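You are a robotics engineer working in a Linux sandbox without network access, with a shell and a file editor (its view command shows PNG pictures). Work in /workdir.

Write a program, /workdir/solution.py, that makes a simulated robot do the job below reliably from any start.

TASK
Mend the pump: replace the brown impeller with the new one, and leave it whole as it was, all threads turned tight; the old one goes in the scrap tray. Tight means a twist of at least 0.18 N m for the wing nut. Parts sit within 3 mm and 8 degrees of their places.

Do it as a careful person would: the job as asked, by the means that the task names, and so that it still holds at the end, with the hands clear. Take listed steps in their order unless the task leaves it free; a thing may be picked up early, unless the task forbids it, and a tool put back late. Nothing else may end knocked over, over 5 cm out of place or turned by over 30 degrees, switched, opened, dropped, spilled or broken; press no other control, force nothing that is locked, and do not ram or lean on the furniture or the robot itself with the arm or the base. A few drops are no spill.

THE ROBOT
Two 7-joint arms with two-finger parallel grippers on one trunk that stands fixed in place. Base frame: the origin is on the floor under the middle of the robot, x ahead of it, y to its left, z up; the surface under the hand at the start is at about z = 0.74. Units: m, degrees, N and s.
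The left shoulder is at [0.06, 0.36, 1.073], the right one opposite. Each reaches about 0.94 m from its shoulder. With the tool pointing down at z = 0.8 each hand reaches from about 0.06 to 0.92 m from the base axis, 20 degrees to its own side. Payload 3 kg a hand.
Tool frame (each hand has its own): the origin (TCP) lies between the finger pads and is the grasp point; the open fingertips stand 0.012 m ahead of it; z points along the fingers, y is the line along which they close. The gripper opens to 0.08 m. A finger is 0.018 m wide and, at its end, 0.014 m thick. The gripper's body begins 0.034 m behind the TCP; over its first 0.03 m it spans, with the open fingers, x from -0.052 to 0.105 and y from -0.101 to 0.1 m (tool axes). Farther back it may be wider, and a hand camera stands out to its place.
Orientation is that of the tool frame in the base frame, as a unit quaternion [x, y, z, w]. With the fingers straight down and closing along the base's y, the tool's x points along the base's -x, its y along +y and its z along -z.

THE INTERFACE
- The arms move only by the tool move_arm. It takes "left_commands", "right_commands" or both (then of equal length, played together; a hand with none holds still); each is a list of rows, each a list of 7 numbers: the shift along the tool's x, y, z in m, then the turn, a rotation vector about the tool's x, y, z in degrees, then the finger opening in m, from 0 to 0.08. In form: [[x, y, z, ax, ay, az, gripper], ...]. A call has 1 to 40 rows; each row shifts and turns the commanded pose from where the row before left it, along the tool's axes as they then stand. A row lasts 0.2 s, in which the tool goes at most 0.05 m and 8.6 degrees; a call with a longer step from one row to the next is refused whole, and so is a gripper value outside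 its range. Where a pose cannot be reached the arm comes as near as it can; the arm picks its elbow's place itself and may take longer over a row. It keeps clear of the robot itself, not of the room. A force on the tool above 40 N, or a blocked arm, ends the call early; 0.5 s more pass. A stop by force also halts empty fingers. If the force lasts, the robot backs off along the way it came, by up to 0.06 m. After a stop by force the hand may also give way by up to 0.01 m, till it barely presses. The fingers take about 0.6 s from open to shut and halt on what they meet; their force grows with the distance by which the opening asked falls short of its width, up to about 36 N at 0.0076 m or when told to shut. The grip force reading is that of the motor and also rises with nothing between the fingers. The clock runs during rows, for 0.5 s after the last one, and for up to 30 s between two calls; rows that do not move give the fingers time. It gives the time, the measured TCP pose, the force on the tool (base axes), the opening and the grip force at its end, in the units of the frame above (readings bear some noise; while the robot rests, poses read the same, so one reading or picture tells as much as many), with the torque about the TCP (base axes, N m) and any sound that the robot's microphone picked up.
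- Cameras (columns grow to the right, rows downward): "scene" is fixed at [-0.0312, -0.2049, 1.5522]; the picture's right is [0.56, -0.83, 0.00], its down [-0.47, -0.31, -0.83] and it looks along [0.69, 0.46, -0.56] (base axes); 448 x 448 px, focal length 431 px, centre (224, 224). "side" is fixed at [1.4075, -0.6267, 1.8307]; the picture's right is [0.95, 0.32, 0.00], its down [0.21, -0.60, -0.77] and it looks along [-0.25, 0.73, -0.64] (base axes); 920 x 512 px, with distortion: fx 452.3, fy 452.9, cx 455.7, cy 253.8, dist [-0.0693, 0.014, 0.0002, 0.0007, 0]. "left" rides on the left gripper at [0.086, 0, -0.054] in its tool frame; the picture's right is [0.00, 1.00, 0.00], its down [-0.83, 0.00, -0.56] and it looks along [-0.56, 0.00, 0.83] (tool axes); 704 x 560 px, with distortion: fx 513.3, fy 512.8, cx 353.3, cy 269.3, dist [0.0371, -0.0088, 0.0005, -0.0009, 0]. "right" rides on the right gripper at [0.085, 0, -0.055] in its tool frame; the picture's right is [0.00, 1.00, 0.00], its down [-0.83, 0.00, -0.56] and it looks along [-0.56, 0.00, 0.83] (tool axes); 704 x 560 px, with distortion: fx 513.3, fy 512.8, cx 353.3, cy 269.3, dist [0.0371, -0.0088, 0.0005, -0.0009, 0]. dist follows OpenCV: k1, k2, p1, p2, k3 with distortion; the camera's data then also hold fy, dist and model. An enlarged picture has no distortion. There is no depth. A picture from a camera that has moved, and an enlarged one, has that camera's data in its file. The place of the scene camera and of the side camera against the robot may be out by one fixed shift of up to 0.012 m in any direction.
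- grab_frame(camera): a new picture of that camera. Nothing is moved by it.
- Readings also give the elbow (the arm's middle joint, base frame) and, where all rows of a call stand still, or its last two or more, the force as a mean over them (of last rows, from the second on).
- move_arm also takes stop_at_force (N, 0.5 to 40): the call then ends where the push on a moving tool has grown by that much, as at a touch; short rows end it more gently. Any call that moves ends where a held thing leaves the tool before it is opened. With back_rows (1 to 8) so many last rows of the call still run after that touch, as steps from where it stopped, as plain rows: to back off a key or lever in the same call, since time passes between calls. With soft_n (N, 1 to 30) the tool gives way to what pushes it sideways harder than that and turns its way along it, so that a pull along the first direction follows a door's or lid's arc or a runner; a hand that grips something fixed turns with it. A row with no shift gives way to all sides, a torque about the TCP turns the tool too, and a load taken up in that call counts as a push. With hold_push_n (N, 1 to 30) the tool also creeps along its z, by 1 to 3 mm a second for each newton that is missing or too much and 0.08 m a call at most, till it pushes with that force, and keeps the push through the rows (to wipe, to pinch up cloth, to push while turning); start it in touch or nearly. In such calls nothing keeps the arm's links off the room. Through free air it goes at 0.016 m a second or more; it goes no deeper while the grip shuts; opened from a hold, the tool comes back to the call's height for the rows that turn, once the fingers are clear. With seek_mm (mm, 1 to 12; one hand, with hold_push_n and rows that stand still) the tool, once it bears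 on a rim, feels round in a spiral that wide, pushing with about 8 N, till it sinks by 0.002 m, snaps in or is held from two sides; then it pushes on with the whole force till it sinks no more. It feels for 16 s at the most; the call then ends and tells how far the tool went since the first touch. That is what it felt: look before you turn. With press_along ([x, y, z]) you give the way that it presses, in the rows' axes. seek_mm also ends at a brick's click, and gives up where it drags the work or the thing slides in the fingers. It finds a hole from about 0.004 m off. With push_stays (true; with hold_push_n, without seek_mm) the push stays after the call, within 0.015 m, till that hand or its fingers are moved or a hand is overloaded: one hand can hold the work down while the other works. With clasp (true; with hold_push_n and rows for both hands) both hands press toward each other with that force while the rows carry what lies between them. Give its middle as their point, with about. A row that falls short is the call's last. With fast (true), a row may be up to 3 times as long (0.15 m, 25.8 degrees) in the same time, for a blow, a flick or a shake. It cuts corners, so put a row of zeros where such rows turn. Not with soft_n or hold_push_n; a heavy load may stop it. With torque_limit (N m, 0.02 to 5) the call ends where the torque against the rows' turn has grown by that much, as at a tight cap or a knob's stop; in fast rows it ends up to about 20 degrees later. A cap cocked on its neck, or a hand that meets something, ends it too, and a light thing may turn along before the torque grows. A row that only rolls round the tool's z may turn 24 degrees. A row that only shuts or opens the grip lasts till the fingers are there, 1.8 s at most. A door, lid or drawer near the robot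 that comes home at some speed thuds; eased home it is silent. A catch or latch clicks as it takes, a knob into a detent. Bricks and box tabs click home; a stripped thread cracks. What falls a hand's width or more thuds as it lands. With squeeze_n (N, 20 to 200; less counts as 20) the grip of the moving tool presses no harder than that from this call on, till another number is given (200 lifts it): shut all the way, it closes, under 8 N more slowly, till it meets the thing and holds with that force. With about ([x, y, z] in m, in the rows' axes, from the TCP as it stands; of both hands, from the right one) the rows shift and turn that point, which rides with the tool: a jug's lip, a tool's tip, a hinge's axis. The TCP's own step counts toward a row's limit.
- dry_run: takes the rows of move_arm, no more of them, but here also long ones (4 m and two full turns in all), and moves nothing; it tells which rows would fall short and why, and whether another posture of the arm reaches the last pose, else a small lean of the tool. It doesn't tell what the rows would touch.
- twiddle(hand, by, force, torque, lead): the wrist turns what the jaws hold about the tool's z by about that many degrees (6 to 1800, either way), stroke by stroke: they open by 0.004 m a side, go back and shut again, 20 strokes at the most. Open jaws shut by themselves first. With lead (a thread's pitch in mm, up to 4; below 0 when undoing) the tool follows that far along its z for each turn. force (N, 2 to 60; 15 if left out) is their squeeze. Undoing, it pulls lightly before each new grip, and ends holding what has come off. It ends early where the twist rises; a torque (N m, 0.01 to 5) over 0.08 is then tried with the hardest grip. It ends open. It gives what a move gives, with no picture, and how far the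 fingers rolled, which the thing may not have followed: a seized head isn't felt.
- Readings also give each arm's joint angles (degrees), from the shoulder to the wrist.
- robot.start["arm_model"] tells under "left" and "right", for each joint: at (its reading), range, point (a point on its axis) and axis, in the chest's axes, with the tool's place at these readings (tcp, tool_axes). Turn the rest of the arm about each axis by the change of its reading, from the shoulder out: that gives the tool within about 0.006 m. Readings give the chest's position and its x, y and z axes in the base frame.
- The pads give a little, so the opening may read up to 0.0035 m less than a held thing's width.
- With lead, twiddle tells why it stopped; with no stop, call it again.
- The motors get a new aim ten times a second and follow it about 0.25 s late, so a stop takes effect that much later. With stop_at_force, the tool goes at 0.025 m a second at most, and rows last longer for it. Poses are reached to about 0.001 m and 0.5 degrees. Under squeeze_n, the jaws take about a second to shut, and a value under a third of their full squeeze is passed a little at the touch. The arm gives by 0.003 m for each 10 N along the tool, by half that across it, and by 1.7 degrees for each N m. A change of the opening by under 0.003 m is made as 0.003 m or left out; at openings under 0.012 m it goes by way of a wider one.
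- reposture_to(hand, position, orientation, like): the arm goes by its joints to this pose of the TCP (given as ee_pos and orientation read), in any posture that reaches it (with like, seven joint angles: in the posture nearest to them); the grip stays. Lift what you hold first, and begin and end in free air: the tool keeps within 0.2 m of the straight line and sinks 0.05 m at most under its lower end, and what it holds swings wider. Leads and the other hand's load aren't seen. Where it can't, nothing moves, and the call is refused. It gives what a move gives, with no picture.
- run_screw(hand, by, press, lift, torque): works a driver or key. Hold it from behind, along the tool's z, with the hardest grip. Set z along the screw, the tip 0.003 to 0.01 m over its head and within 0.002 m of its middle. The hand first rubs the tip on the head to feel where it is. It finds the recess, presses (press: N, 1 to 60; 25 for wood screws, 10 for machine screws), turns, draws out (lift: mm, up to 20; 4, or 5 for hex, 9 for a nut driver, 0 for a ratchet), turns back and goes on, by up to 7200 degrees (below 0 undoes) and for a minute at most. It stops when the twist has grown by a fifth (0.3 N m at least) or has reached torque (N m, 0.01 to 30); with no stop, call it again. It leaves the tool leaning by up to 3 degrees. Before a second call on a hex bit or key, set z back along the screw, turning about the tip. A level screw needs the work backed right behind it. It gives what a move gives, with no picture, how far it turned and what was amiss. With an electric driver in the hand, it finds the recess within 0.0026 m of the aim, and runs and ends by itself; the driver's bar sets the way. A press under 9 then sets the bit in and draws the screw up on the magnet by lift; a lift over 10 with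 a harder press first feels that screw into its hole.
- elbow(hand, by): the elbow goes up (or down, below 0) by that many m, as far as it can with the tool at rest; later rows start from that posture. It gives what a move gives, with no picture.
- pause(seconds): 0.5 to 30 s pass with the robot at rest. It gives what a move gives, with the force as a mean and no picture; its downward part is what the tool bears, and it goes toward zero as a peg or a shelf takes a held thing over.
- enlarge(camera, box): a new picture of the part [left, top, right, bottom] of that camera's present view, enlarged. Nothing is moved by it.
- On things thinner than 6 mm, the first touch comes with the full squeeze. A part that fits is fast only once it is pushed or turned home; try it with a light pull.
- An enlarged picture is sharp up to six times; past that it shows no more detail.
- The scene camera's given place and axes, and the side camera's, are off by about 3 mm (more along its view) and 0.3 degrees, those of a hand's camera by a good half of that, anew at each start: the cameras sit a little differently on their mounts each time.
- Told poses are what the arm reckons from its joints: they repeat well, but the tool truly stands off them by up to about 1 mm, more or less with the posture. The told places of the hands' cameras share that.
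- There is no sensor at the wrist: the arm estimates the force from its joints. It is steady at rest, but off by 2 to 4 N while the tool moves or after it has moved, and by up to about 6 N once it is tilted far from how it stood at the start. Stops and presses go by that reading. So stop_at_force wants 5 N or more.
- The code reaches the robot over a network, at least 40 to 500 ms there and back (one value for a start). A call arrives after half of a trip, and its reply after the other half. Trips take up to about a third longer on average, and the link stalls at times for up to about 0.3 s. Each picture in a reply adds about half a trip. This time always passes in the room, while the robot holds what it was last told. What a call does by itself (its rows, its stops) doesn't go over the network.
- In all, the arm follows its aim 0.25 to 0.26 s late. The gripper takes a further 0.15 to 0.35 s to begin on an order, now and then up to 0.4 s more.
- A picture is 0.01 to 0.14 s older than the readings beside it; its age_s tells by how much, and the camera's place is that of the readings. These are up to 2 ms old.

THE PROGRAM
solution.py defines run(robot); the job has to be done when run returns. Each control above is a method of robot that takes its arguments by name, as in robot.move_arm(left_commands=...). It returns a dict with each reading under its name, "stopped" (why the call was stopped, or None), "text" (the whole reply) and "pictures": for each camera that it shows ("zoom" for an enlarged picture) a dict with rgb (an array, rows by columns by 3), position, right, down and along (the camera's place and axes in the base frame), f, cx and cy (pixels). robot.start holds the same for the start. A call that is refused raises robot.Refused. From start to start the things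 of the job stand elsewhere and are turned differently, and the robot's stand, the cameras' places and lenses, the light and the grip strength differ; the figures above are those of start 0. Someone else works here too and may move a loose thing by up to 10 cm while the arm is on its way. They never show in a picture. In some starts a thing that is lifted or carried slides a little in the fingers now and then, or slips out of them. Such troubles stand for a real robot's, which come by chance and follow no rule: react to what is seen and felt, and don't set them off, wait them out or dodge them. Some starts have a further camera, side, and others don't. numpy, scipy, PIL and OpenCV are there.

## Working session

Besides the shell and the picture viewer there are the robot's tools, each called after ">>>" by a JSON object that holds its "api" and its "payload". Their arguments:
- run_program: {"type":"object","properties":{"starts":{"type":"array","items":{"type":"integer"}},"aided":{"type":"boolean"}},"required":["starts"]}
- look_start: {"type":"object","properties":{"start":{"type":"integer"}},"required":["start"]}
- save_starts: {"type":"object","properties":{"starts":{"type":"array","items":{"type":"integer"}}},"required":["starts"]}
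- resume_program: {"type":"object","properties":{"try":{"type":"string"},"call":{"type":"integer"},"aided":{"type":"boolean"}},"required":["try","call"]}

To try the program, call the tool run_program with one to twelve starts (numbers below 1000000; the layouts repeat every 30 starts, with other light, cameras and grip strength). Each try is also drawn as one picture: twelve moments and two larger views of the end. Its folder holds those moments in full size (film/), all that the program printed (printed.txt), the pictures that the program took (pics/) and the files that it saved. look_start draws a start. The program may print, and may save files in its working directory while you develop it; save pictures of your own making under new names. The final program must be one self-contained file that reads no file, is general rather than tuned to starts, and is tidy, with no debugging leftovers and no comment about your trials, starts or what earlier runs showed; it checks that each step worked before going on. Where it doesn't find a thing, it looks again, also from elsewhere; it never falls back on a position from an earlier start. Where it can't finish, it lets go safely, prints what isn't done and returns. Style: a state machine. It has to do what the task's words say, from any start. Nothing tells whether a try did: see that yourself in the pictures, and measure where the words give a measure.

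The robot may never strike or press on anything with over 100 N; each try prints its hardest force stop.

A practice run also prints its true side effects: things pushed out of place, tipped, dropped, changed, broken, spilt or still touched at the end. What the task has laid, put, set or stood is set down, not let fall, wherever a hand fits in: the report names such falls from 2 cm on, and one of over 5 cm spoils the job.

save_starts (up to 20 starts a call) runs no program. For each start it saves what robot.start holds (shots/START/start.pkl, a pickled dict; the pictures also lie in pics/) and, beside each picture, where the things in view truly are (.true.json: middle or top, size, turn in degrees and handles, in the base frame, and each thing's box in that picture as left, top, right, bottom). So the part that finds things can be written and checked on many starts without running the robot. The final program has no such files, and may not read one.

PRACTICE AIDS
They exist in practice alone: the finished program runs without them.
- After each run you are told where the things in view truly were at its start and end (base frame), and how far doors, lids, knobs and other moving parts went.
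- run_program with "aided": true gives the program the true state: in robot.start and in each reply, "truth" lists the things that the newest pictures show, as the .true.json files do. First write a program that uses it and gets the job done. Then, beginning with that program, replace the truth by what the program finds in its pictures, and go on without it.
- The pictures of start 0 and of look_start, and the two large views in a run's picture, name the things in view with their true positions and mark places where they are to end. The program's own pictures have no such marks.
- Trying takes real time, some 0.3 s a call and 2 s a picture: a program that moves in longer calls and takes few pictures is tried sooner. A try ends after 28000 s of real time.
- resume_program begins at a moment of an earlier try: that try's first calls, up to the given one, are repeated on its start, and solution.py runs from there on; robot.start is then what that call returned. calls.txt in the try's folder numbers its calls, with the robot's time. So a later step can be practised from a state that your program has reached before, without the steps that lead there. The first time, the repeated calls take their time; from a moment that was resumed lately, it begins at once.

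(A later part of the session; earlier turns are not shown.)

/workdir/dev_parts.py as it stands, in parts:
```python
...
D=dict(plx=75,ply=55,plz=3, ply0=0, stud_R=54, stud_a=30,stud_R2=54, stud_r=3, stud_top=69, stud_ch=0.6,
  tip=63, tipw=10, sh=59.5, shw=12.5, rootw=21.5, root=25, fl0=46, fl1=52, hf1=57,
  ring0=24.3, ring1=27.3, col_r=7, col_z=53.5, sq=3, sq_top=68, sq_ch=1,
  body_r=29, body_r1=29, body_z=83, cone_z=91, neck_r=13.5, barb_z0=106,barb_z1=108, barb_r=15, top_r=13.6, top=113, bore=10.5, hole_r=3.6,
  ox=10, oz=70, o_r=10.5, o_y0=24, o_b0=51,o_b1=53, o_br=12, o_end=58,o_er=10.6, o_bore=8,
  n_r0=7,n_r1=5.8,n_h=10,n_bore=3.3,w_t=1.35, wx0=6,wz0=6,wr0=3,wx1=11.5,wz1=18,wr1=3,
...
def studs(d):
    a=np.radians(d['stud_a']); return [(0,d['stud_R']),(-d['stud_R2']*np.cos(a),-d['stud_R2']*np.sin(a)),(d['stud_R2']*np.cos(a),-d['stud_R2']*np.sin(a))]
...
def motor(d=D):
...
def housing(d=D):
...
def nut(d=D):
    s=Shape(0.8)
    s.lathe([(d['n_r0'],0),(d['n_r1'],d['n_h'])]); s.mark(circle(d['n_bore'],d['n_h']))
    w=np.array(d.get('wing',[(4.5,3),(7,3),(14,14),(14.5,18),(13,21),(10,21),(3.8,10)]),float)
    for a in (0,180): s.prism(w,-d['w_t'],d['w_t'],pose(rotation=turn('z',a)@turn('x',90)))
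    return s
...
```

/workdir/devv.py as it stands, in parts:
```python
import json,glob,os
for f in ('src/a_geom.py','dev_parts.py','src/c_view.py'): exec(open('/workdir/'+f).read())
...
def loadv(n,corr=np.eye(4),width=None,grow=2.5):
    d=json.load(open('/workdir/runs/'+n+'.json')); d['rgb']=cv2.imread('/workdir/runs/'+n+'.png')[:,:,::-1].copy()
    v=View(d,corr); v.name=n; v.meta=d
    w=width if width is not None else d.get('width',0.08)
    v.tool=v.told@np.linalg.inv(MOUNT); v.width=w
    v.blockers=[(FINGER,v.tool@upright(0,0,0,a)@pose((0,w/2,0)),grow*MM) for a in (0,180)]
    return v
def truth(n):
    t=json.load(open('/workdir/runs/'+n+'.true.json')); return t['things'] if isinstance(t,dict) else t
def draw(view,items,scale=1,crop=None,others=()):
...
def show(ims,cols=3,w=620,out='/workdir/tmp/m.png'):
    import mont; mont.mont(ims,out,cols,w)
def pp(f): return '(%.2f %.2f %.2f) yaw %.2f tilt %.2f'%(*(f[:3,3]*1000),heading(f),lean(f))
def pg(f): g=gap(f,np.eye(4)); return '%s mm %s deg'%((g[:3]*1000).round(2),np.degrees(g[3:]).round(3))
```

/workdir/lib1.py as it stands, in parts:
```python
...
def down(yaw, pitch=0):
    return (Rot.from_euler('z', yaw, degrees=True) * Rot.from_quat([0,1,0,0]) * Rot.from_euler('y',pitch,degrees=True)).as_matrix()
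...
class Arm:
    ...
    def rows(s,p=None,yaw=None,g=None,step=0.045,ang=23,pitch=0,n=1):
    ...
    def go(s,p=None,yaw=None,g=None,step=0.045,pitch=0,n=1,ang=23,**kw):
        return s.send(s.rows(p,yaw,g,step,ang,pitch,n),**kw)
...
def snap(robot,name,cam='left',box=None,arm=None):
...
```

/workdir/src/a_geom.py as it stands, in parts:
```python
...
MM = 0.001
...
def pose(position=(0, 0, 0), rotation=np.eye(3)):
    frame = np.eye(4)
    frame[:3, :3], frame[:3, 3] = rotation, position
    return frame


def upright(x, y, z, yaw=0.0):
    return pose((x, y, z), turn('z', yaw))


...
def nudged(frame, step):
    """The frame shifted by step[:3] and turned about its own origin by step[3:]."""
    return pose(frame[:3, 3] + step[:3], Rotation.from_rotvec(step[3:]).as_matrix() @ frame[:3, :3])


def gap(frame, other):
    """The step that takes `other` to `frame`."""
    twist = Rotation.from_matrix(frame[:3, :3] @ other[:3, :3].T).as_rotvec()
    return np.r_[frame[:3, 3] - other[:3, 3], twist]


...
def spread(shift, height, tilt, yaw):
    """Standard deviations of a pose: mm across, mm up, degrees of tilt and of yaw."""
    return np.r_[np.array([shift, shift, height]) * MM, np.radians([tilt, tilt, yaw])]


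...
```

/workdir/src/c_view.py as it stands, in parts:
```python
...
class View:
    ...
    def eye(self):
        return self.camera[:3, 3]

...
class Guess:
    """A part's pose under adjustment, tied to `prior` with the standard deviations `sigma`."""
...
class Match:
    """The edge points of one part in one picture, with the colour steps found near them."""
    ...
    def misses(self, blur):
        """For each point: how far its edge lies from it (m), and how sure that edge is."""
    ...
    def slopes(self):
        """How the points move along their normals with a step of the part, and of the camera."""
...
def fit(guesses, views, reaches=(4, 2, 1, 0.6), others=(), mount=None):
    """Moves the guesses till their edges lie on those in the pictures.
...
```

View /workdir/tmp/m.png

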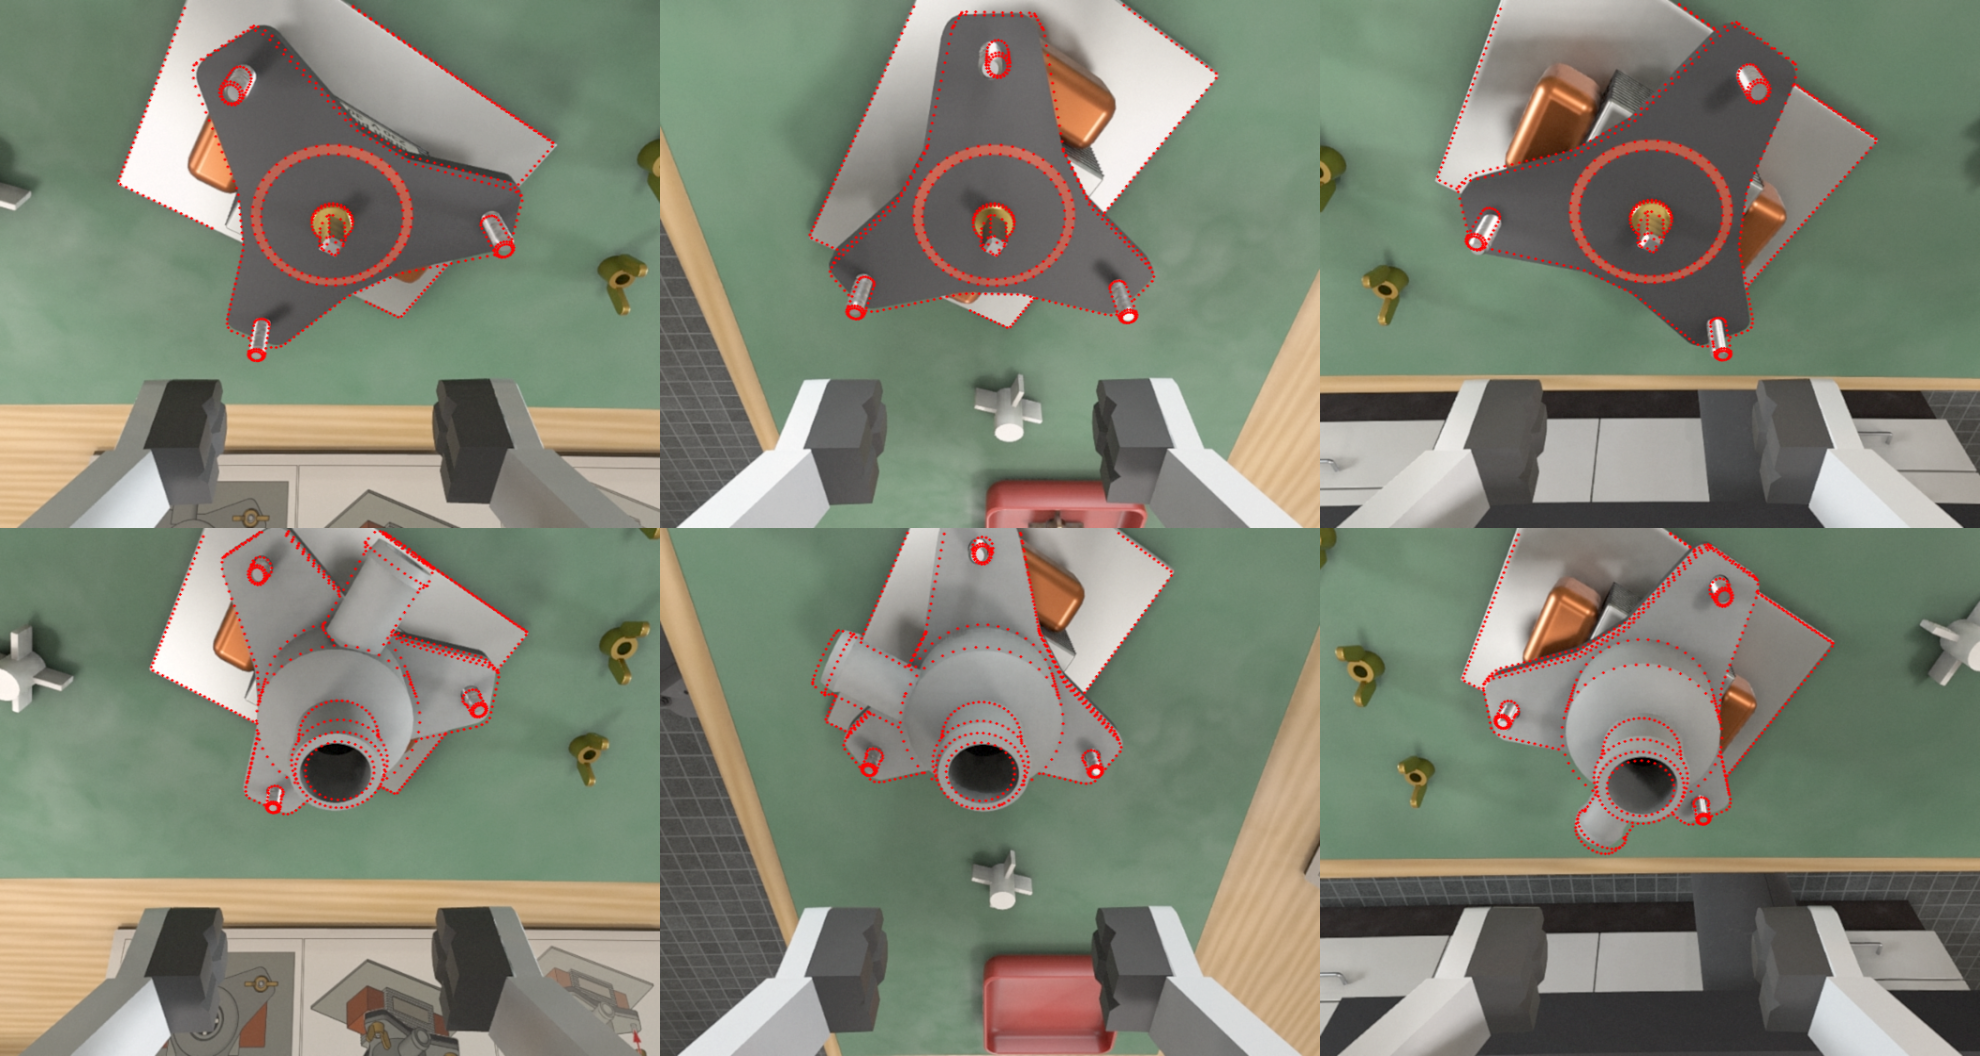

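```bash
cd /workdir; sed -i 's/^import json,glob,os/import json,glob,os,sys; sys.path.insert(0,"\/workdir")/' devv.py; cat >> devv.py <<'EOF'
from scipy.spatial import cKDTree
def refine_shape(d,free,sets,reaches=(3,2,1.5,1,1,0.7,0.7,0.5),sig=2.0):
    """sets: list of (builder, [views], Guess-like pose, sigma, others(list of builder, same pose))"""
    d=dict(d); G=[Guess(None,p,s) for b,v,p,s,o in sets]; d0=dict(d)
    for reach in reaches:
        built={}; der={}
        for b in {s[0] for s in sets}|{x for s in sets for x in s[4]}:
            built[b]=b(d); der[b]=[]
            for k in free:
                for e in (0.003,-0.003,0.0003):
                    r=b({**d,k:d[k]+e}).rows
                    if len(r)==len(built[b].rows): break
                der[b].append((r[:,:3]-built[b].rows[:,:3])/e)
            der[b]=np.stack(der[b],-1)
        ms=[]
        for g,(b,vs,p,s,o) in zip(G,sets):
            g.shape=built[b]; tree=cKDTree(g.shape.rows[:,:3])
            for v in vs:
                m=Match(v,g,[(built[x],g.pose,-0.2*MM) for x in o],reach*MM)
                if len(m.points): m.der=der[b][tree.query(m.points)[1]]; ms.append(m)
        n=6*len(G)+len(free)
        for blur in np.array([0.5,0.4,0.3,0.25])*reach*MM:
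            w=np.concatenate([1/g.sigma**2 for g in G]+[np.full(len(free),1/sig**2)])
            A=np.diag(w); b_=w*np.concatenate([gap(g.prior,g.pose) for g in G]+[[d0[k]-d[k] for k in free]])
            for m in ms:
                e,l,wd=m.misses(blur); J=np.zeros((len(e),n)); i=6*G.index(m.guess); so,_=m.slopes(); J[:,i:i+6]=so
                J[:,6*len(G):]=np.einsum('ni,nik->nk',so[:,:3]@m.guess.pose[:3,:3],m.der)
                t=m.weights*l/(l+0.15)/(EDGE_DOUBT*wd)**2; A+=J.T@(J*t[:,None]); b_+=J.T@(e*t)
            x=np.linalg.solve(A,b_)
            for i,g in enumerate(G): g.pose=nudged(g.pose,x[6*i:6*i+6])
            dx=x[6*len(G):]
            for k,v in zip(free,dx): d[k]+=v
            for m in ms: m.points=m.points+m.der@dx
    sd=np.sqrt(np.diag(np.linalg.inv(A)))[6*len(G):]
    print(', '.join('%s=%.2f(%.2f)'%(k,d[k],s) for k,s in zip(free,sd)))
    for g in G:
        own=[m for m in ms if m.guess is g]; g.score=sum(m.weights@m.misses(0.3*MM)[1] for m in own)/max(1,sum(m.weights.sum() for m in own))
    return d,G
EOF
cat > tmp/t2.py <<'EOF'
exec(open('/workdir/devv.py').read())
M=motor()
P=upright(0.5622,0.1617,0.75,-121)
C=pose((0,0.003,0.001))
names=['008_start0/shaft%d'%i for i in range(3)]+['008_start0/shaftz%d'%i for i in range(3)]+['007_start0/open%d'%i for i in range(3)]+['007_start0/openz%d'%i for i in range(3)]
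vs=[loadv(n,C) for n in names]
g=Guess(M,P,spread(10,0.3,0.3,5)); m=Guess(None,C,spread(2.5,2.5,0.25,0.25))
fit([g],vs[:3],(8,5,3,2,1),mount=m)
for v in vs: v.camera=v.told@m.pose
free='ply ply0 plz stud_R stud_a stud_R2 stud_r stud_top stud_ch tip tipw sh shw rootw root fl0 ring0 ring1 col_r col_z sq sq_top sq_ch'.split()
sets=[(motor,[vs[i],vs[i+3]],g.pose,spread(3,3,1,1),[]) for i in (0,1,2,6,7,8)]
d,G=refine_shape(D,free,sets)
for x in G: print(pp(x.pose),'%.2f'%x.score)
M=motor(d)
show([draw(vs[0],[(M,G[0].pose)],2),draw(vs[1],[(M,G[1].pose)],2),draw(vs[4],[(M,G[1].pose)],2),draw(vs[2],[(M,G[2].pose)],2)],2,1000)
EOF
python3 tmp/t2.py
```

```text
ply=54.62(0.05), ply0=-0.07(0.07), plz=5.28(0.16), stud_R=54.05(0.09), stud_a=32.00(0.04), stud_R2=54.21(0.08), stud_r=3.00(0.03), stud_top=68.61(0.14), stud_ch=0.96(0.09), tip=62.73(0.10), tipw=9.40(0.23), sh=59.99(0.21), shw=12.86(0.08), rootw=22.15(0.08), root=24.50(0.17), fl0=44.71(0.18), ring0=24.45(0.03), ring1=27.62(0.04), col_r=6.92(0.03), col_z=53.43(0.11), sq=2.96(0.03), sq_top=67.24(0.09), sq_ch=-0.02(0.04)
(562.73 161.80 749.21) yaw -120.93 tilt 0.34 0.89
(562.86 161.98 749.32) yaw -120.90 tilt 0.51 0.88
(563.13 161.95 749.50) yaw -120.81 tilt 0.72 0.87
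(563.16 161.62 749.32) yaw -120.85 tilt 0.41 0.80
(563.36 162.19 749.42) yaw -120.71 tilt 0.46 0.75
(563.66 161.89 749.35) yaw -120.76 tilt 0.60 0.74
```

View /workdir/tmp/m.png

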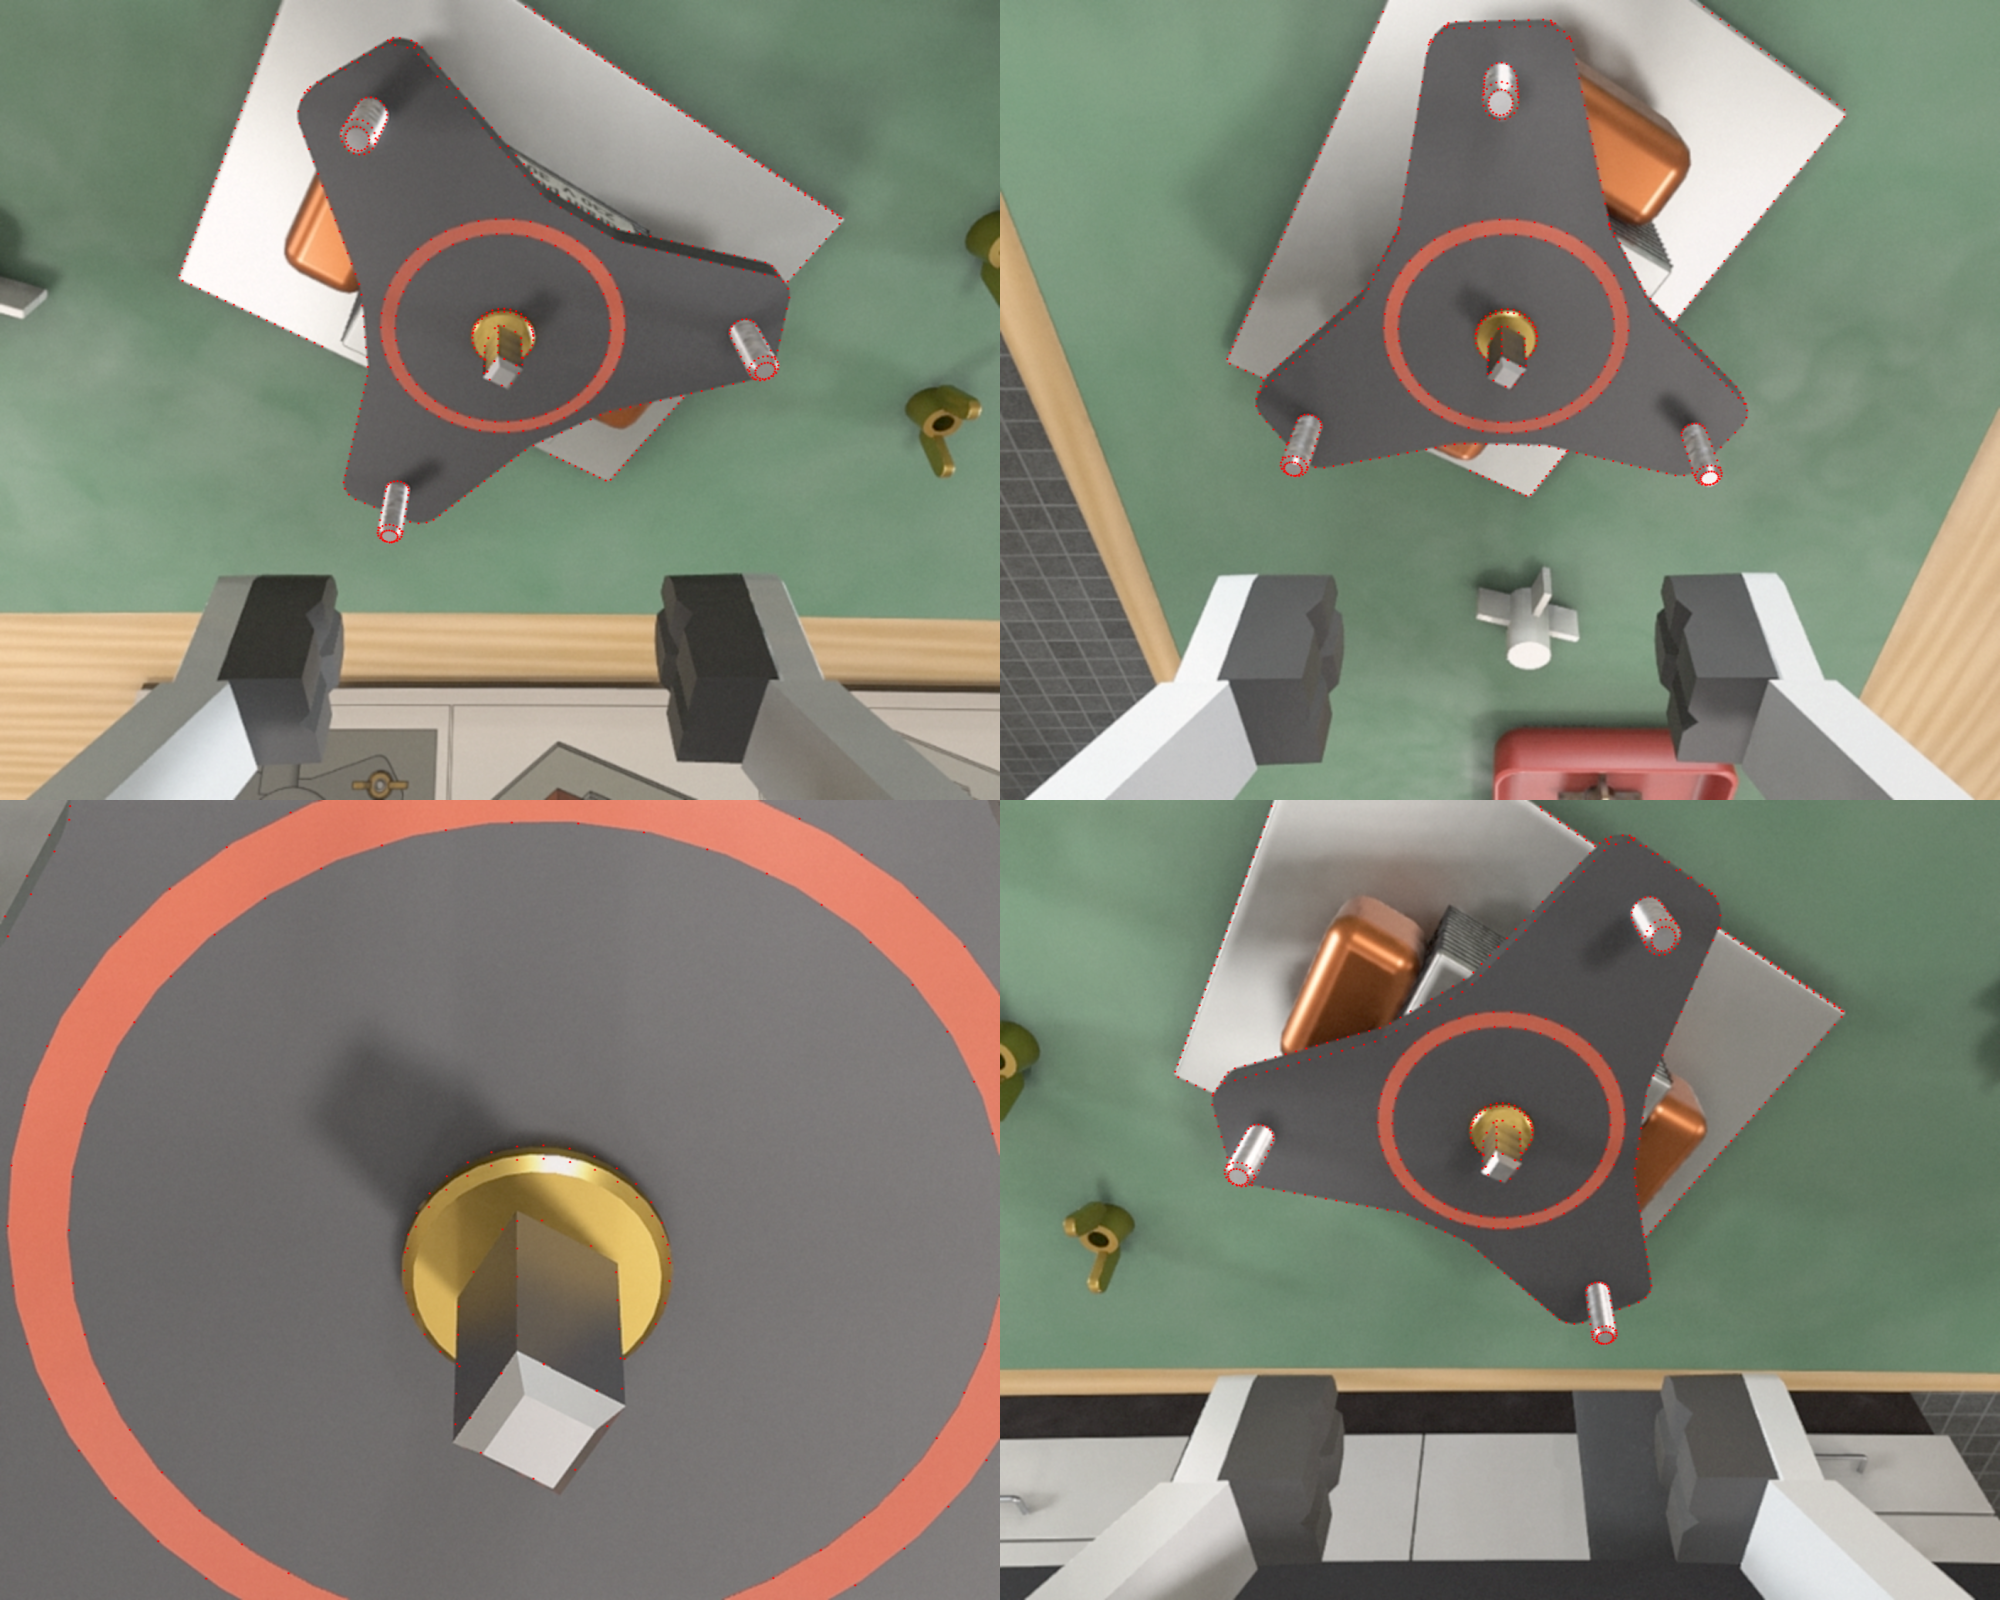

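```bash
cd /workdir; cat >> dev_parts.py <<'EOF'
D.update(plx=74.6,ply=54.6,plz=4,stud_R=54,stud_R2=54,stud_a=32,stud_top=69,stud_ch=1,tip=62.6,tipw=9.4,sh=59.9,shw=12.85,rootw=22.1,root=24.5,fl0=45,ring0=24.4,ring1=27.6,col_r=7,col_z=53.4,sq_top=68.8,sq_ch=1.1)
def pump(d=D):
    s=motor(d); h=housing(d); s.rows=np.vstack([s.rows,h.rows]); s.bodies+=h.bodies
    n=nut(d)
    for x,y in studs(d):
        f=upright(x*MM,y*MM,d['hf1']*MM)
        for b in n.bodies:
            N=b[:,:3]@f[:3,:3].T; s.bodies.append(np.c_[N,b[:,3]+N@f[:3,3]])
    return s
EOF
cat > tmp/t3.py <<'EOF'
exec(open('/workdir/devv.py').read())
import pickle
PU=pump()
sets=[];VS=[]
def tp(n):
    t=[x for x in truth(n) if x['name']=='drain pump motor'][0]; y=np.radians(t['yaw'])
    return upright(t['centre'][0]+0.0038*np.sin(y),t['centre'][1]-0.0038*np.cos(y),0.75,t['yaw'])
groups={0:(['002_start0/p%d'%i for i in range(4)]+['002_start0/pz%d'%i for i in range(4)],upright(0.5628,0.161,0.75,-121))}
for s in (1,2,3,4,13,15): groups[s]=(['010_start%d/pump%d'%(s,i) for i in range(3)],tp('010_start%d/pump0'%s))
d=dict(D)
for it in range(2):
  sets=[];PU=pump(d);VS=[];out={}
  for s,(names,P) in groups.items():
    vs=[loadv(n) for n in names]
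    g=Guess(PU,P,spread(2,0.3,0.3,1)); m=Guess(None,np.eye(4),spread(2.5,2.5,0.25,0.25))
    fit([g],vs,(8,5,3,2,1),mount=m); print(s,pp(P),'|',pp(g.pose),'%.2f'%g.score,pg(m.pose)); out[s]=(g.pose,m.pose)
    for v in vs: sets.append((pump,[v],g.pose,spread(1,1,0.5,0.5),[])); VS.append(v)
  free='plx ply plz hf1 body_r body_r1 body_z cone_z neck_r barb_z0 barb_z1 barb_r top_r top bore ox oz o_r o_y0 o_b0 o_b1 o_br o_end o_er o_bore'.split()
  d,G=refine_shape(d,free,sets,(4,3,2,1.5,1,0.7))
print([round(x.score,2) for x in G]); pickle.dump((d,out),open('/workdir/tmp/d.pkl','wb'))
PU=pump(d)
show([draw(VS[i],[(PU,G[i].pose)],2,20) for i in (4,6,8,9)],2,1000)
EOF
python3 tmp/t3.py
```

```text
0 (562.80 161.00 750.00) yaw -121.00 tilt 0.00 | (563.11 161.34 750.08) yaw -121.19 tilt 0.05 0.51 [0.49 4.7  1.91] mm [0.573 0.106 0.15 ] deg
1 (750.30 202.85 750.00) yaw -103.00 tilt 0.00 | (750.28 202.74 750.05) yaw -102.82 tilt 0.06 0.55 [-0.14  2.02  4.9 ] mm [ 0.484 -0.063  0.007] deg
2 (799.21 128.80 750.00) yaw -87.00 tilt 0.00 | (797.68 128.46 750.02) yaw -87.42 tilt 0.15 0.51 [1.02 1.31 1.69] mm [ 0.478 -0.121 -0.096] deg
3 (656.01 17.34 750.00) yaw -128.00 tilt 0.00 | (655.52 17.74 749.98) yaw -128.51 tilt 0.07 0.57 [ 1.41  2.21 -0.72] mm [ 0.469 -0.186 -0.178] deg
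4 (524.45 312.64 750.00) yaw -69.00 tilt 0.00 | (524.25 313.02 750.00) yaw -69.18 tilt 0.02 0.58 [0.82 0.28 0.86] mm [ 0.301  0.01  -0.025] deg
13 (789.48 76.58 750.00) yaw -68.00 tilt 0.00 | (789.54 76.92 750.00) yaw -67.51 tilt 0.14 0.47 [1.04 1.43 2.82] mm [0.467 0.023 0.039] deg
15 (747.21 -88.73 750.00) yaw -94.00 tilt 0.00 | (746.51 -88.20 750.04) yaw -93.84 tilt 0.10 0.51 [1.49 1.08 4.06] mm [0.313 0.129 0.141] deg
plx=74.75(0.06), ply=54.45(0.04), plz=5.08(0.17), hf1=57.07(0.07), body_r=27.90(0.03), body_r1=27.92(0.02), body_z=82.28(0.09), cone_z=90.38(0.18), neck_r=13.95(0.04), barb_z0=105.75(0.18), barb_z1=108.40(0.13), barb_r=15.14(0.03), top_r=13.92(0.02), top=113.46(0.09), bore=10.77(0.02), ox=7.97(0.03), oz=70.32(0.09), o_r=10.01(0.03), o_y0=24.84(0.09), o_b0=51.79(0.89), o_b1=51.73(0.06), o_br=11.22(0.07), o_end=56.77(0.04), o_er=9.90(0.08), o_bore=9.56(0.23)
0 (562.80 161.00 750.00) yaw -121.00 tilt 0.00 | (563.11 161.37 750.06) yaw -121.21 tilt 0.08 0.69 [0.24 4.51 1.18] mm [0.415 0.159 0.174] deg
1 (750.30 202.85 750.00) yaw -103.00 tilt 0.00 | (750.27 202.70 750.04) yaw -102.79 tilt 0.06 0.76 [-0.04  1.85  3.8 ] mm [ 0.325 -0.087  0.021] deg
2 (799.21 128.80 750.00) yaw -87.00 tilt 0.00 | (797.55 128.47 750.01) yaw -87.47 tilt 0.05 0.72 [1.   1.11 0.66] mm [ 0.331 -0.131 -0.084] deg
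3 (656.01 17.34 750.00) yaw -128.00 tilt 0.00 | (655.49 17.73 749.96) yaw -128.51 tilt 0.08 0.74 [ 1.45  1.92 -1.76] mm [ 0.291 -0.203 -0.167] deg
4 (524.45 312.64 750.00) yaw -69.00 tilt 0.00 | (524.26 313.01 749.98) yaw -69.23 tilt 0.02 0.78 [ 0.74 -0.   -0.21] mm [ 0.121  0.032 -0.018] deg
13 (789.48 76.58 750.00) yaw -68.00 tilt 0.00 | (789.55 76.81 749.98) yaw -67.51 tilt 0.13 0.65 [1.17 1.2  2.03] mm [0.312 0.003 0.023] deg
15 (747.21 -88.73 750.00) yaw -94.00 tilt 0.00 | (746.56 -88.18 750.04) yaw -93.82 tilt 0.09 0.70 [1.48 0.93 2.96] mm [0.155 0.123 0.139] deg
plx=74.74(0.06), ply=54.46(0.04), plz=5.37(0.17), hf1=57.24(0.07), body_r=27.92(0.03), body_r1=27.95(0.02), body_z=82.37(0.09), cone_z=90.44(0.18), neck_r=13.96(0.04), barb_z0=105.57(0.21), barb_z1=108.44(0.16), barb_r=15.16(0.03), top_r=13.94(0.02), top=113.55(0.09), bore=10.79(0.02), ox=7.98(0.03), oz=70.42(0.09), o_r=10.02(0.03), o_y0=24.87(0.09), o_b0=52.02(0.94), o_b1=51.79(0.06), o_br=11.23(0.07), o_end=56.83(0.04), o_er=9.91(0.08), o_bore=9.56(0.23)
[np.float64(0.81), np.float64(0.8), np.float64(0.79), np.float64(0.76), np.float64(0.88), np.float64(0.85), np.float64(0.82), np.float64(0.8), np.float64(0.82), np.float64(0.82), np.float64(0.77), np.float64(0.75), np.float64(0.75), np.float64(0.73), np.float64(0.76), np.float64(0.75), np.float64(0.76), np.float64(0.8), np.float64(0.86), np.float64(0.76), np.float64(0.67), np.float64(0.73), np.float64(0.71), np.float64(0.77), np.float64(0.75), np.float64(0.68)]
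```

View /workdir/tmp/m.png

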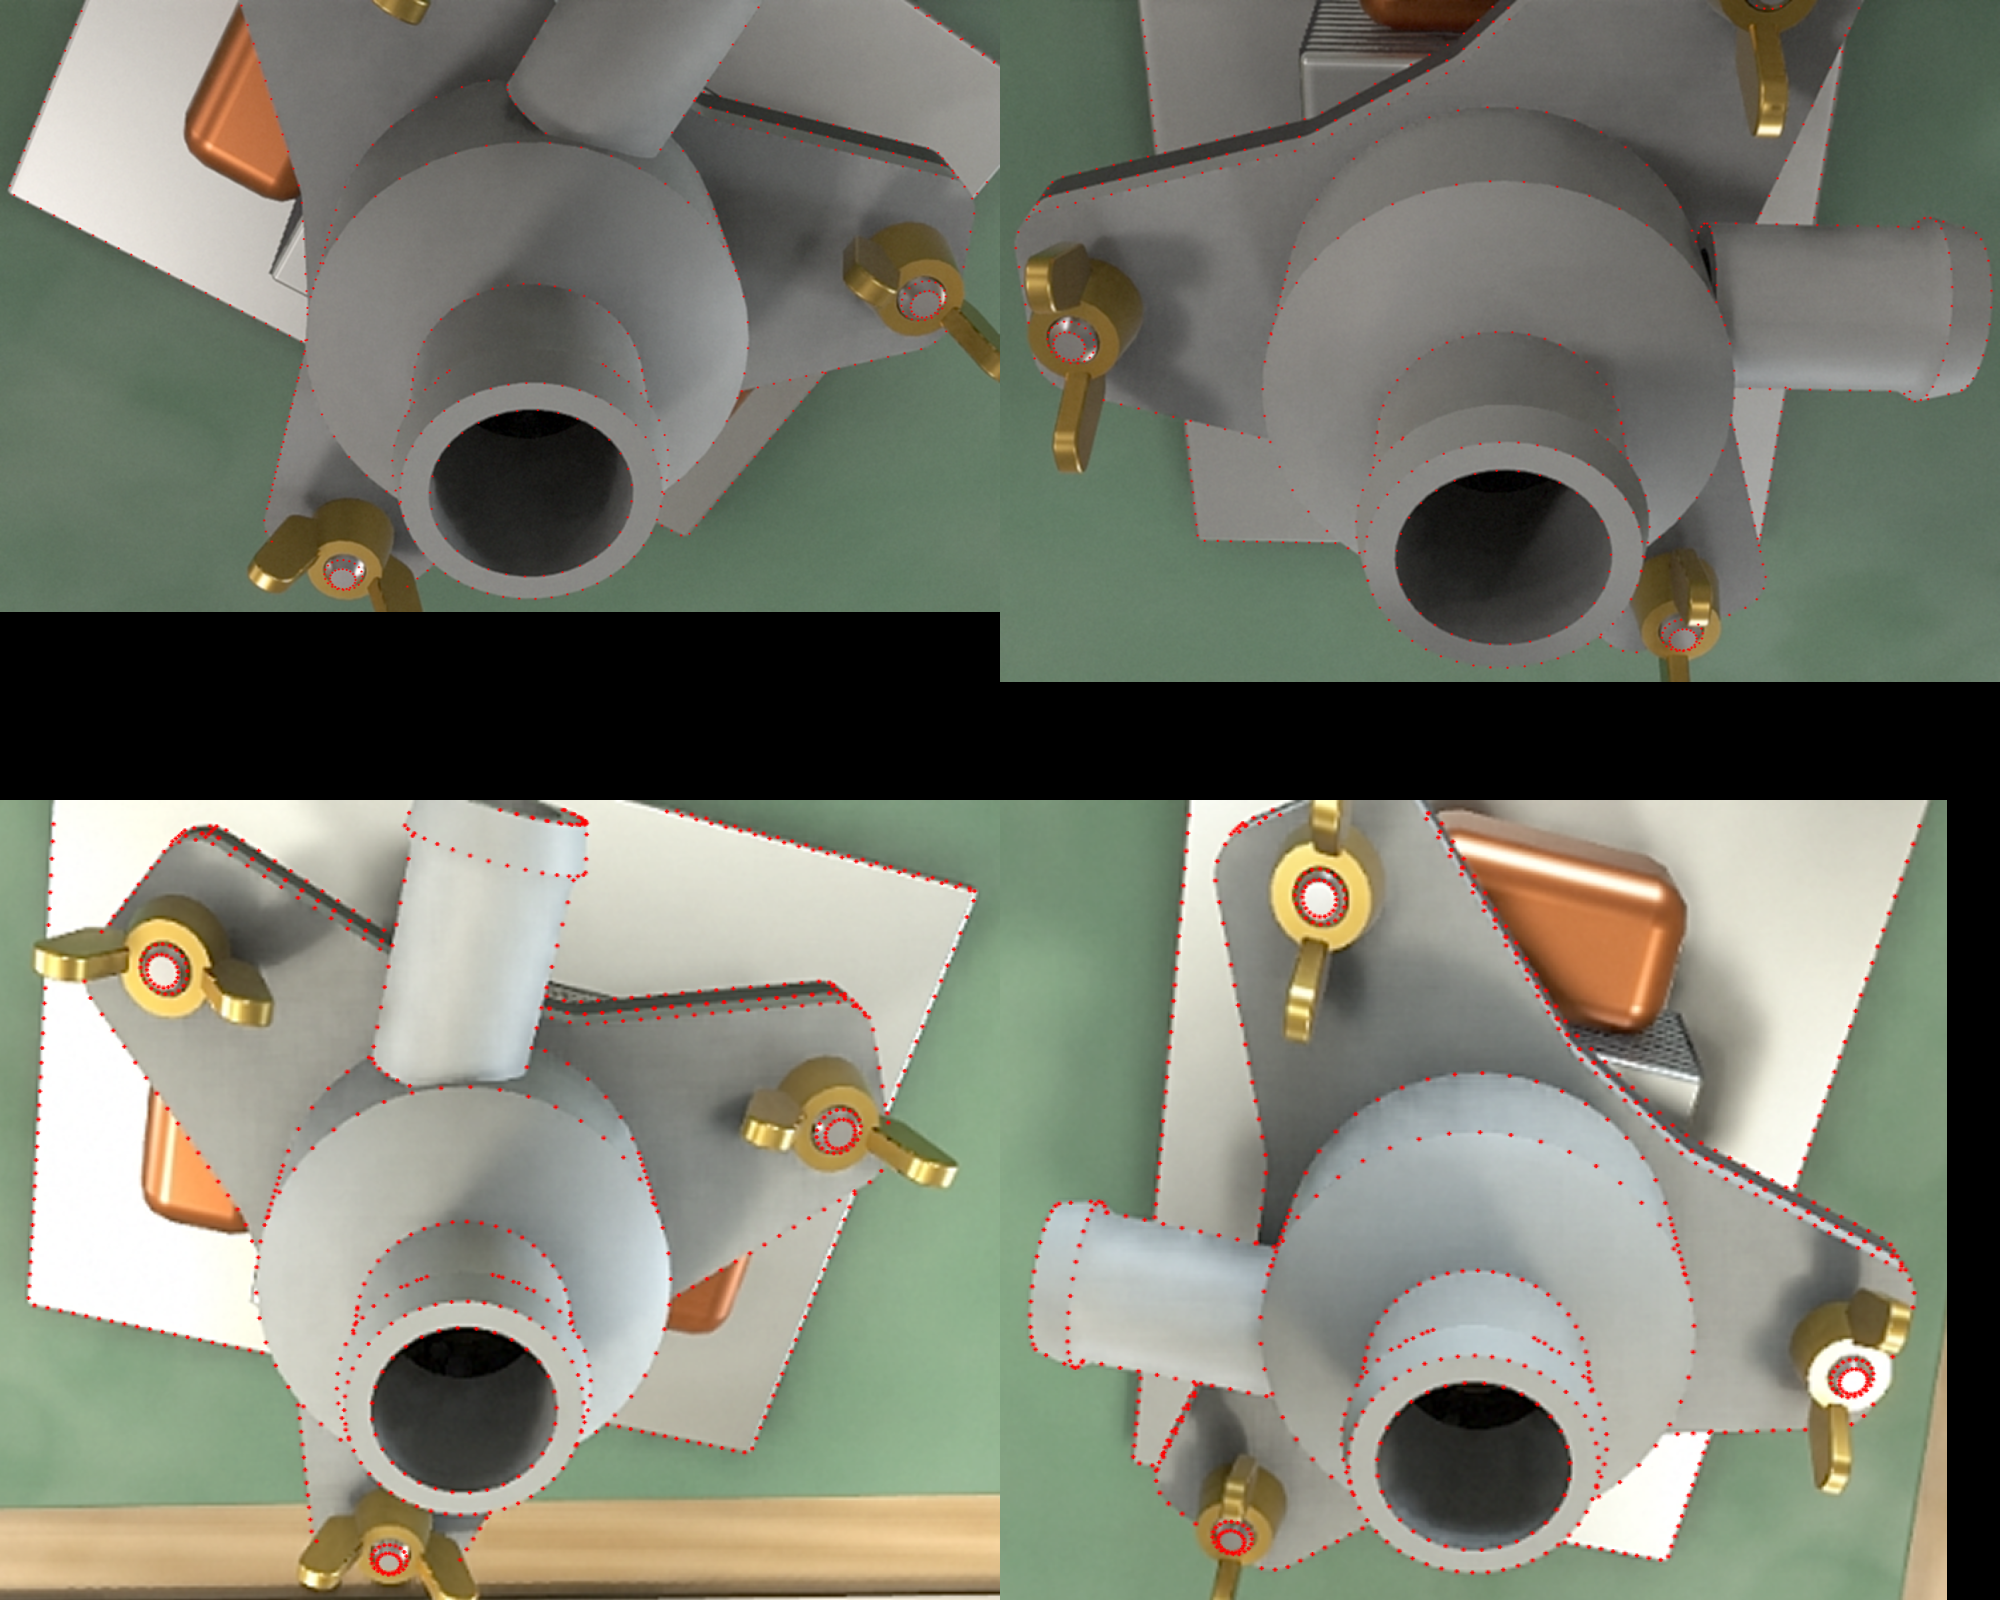

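```bash
cd /workdir; cat lib1.py > solution.py; cat >> solution.py <<'EOF'
def run(robot):
    A=Arm(robot,'left'); B=Arm(robot,'right')
    B.go([0.40,-0.5,1.1])
    T={t['name']:t for t in robot.start['truth'] if 'centre' in t}
    m=T['drain pump motor']; y=np.radians(m['yaw']); X=np.array([np.cos(y),np.sin(y),0]); Y=np.array([-np.sin(y),np.cos(y),0])
    ax=np.array([*m['centre'][:2],0.75])-0.0038*Y
    nuts=[ax+0.054*(np.cos(a)*X+np.sin(a)*Y)+[0,0,0.067] for a in np.radians([90,212,328])]
    def aim(target,yaw,pitch,dist):
        R=down(yaw,pitch); cam=np.array(target)-dist*(R@np.array([-0.559,0,0.829]))-R@np.array([-0.829,0,-0.559])*dist*-0.08
        return cam-R@np.array([0.0853,0,-0.0553])
    def settle(tag):
        s=[A.mp-A.p]
        for i in range(3):
            A.last=robot.pause(seconds=0.5); s.append(A.mp-A.p)
        print(tag,*[(v*1000).round(1) for v in s],A.last['stopped'])
    def zoom(name,pic,P,half):
        q=np.array([pic['right'],pic['down'],pic['along']])@(P-np.array(pic['position'])); u=q[:2]/q[2]*pic['f']+[pic['cx'],pic['cy']]; h=half/q[2]*pic['f']
        b=[int(u[0]-h*1.25),int(u[1]-h),int(u[0]+h*1.25),int(u[1]+h)]
        if b[0]>=0 and b[1]>=0 and b[2]<704 and b[3]<560: snap(robot,name,box=b,arm=A)
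    k=0
    for yaw,pitch,dist in ((0,0,0.24),(0,30,0.24),(0,-28,0.24),(-60,-28,0.24),(-60,0,0.24),(-120,0,0.24),(-120,-25,0.24),(-120,25,0.24),(-180,0,0.24),(-90,0,0.33),(60,0,0.24),(60,-25,0.24),(0,0,0.33)):
        A.go(aim(ax+[0,0,0.05],yaw,pitch,dist),yaw,pitch=pitch); settle(k)
        r=snap(robot,'v%d'%k,arm=A)
        if pitch<=0 and dist<0.3:
            for j in (k%3,): zoom('n%d_%d'%(k,j),r['pictures']['left'],nuts[j],0.02)
        if k in (2,3): zoom('c%d'%k,r['pictures']['left'],ax-0.075*X-0.055*Y,0.025)
        k+=1
    ip=np.array(T['impeller']['centre'])
    for j,(yaw,pitch,dist) in enumerate(((0,0,0.24),(0,-28,0.26),(-30,30,0.24))):
        A.go(aim(ip,yaw,pitch,dist),yaw,pitch=pitch); settle('i')
        r=snap(robot,'i%d'%j,arm=A); zoom('iz%d'%j,r['pictures']['left'],ip,0.03)
    A.go([0.55,0.1,0.96],-90)
    for w in (0.06,0.03,0.012):
        A.go(g=w,n=4); settle('w'); snap(robot,'f%d'%(w*1000),arm=A)
EOF
```

```text
(no output)
```

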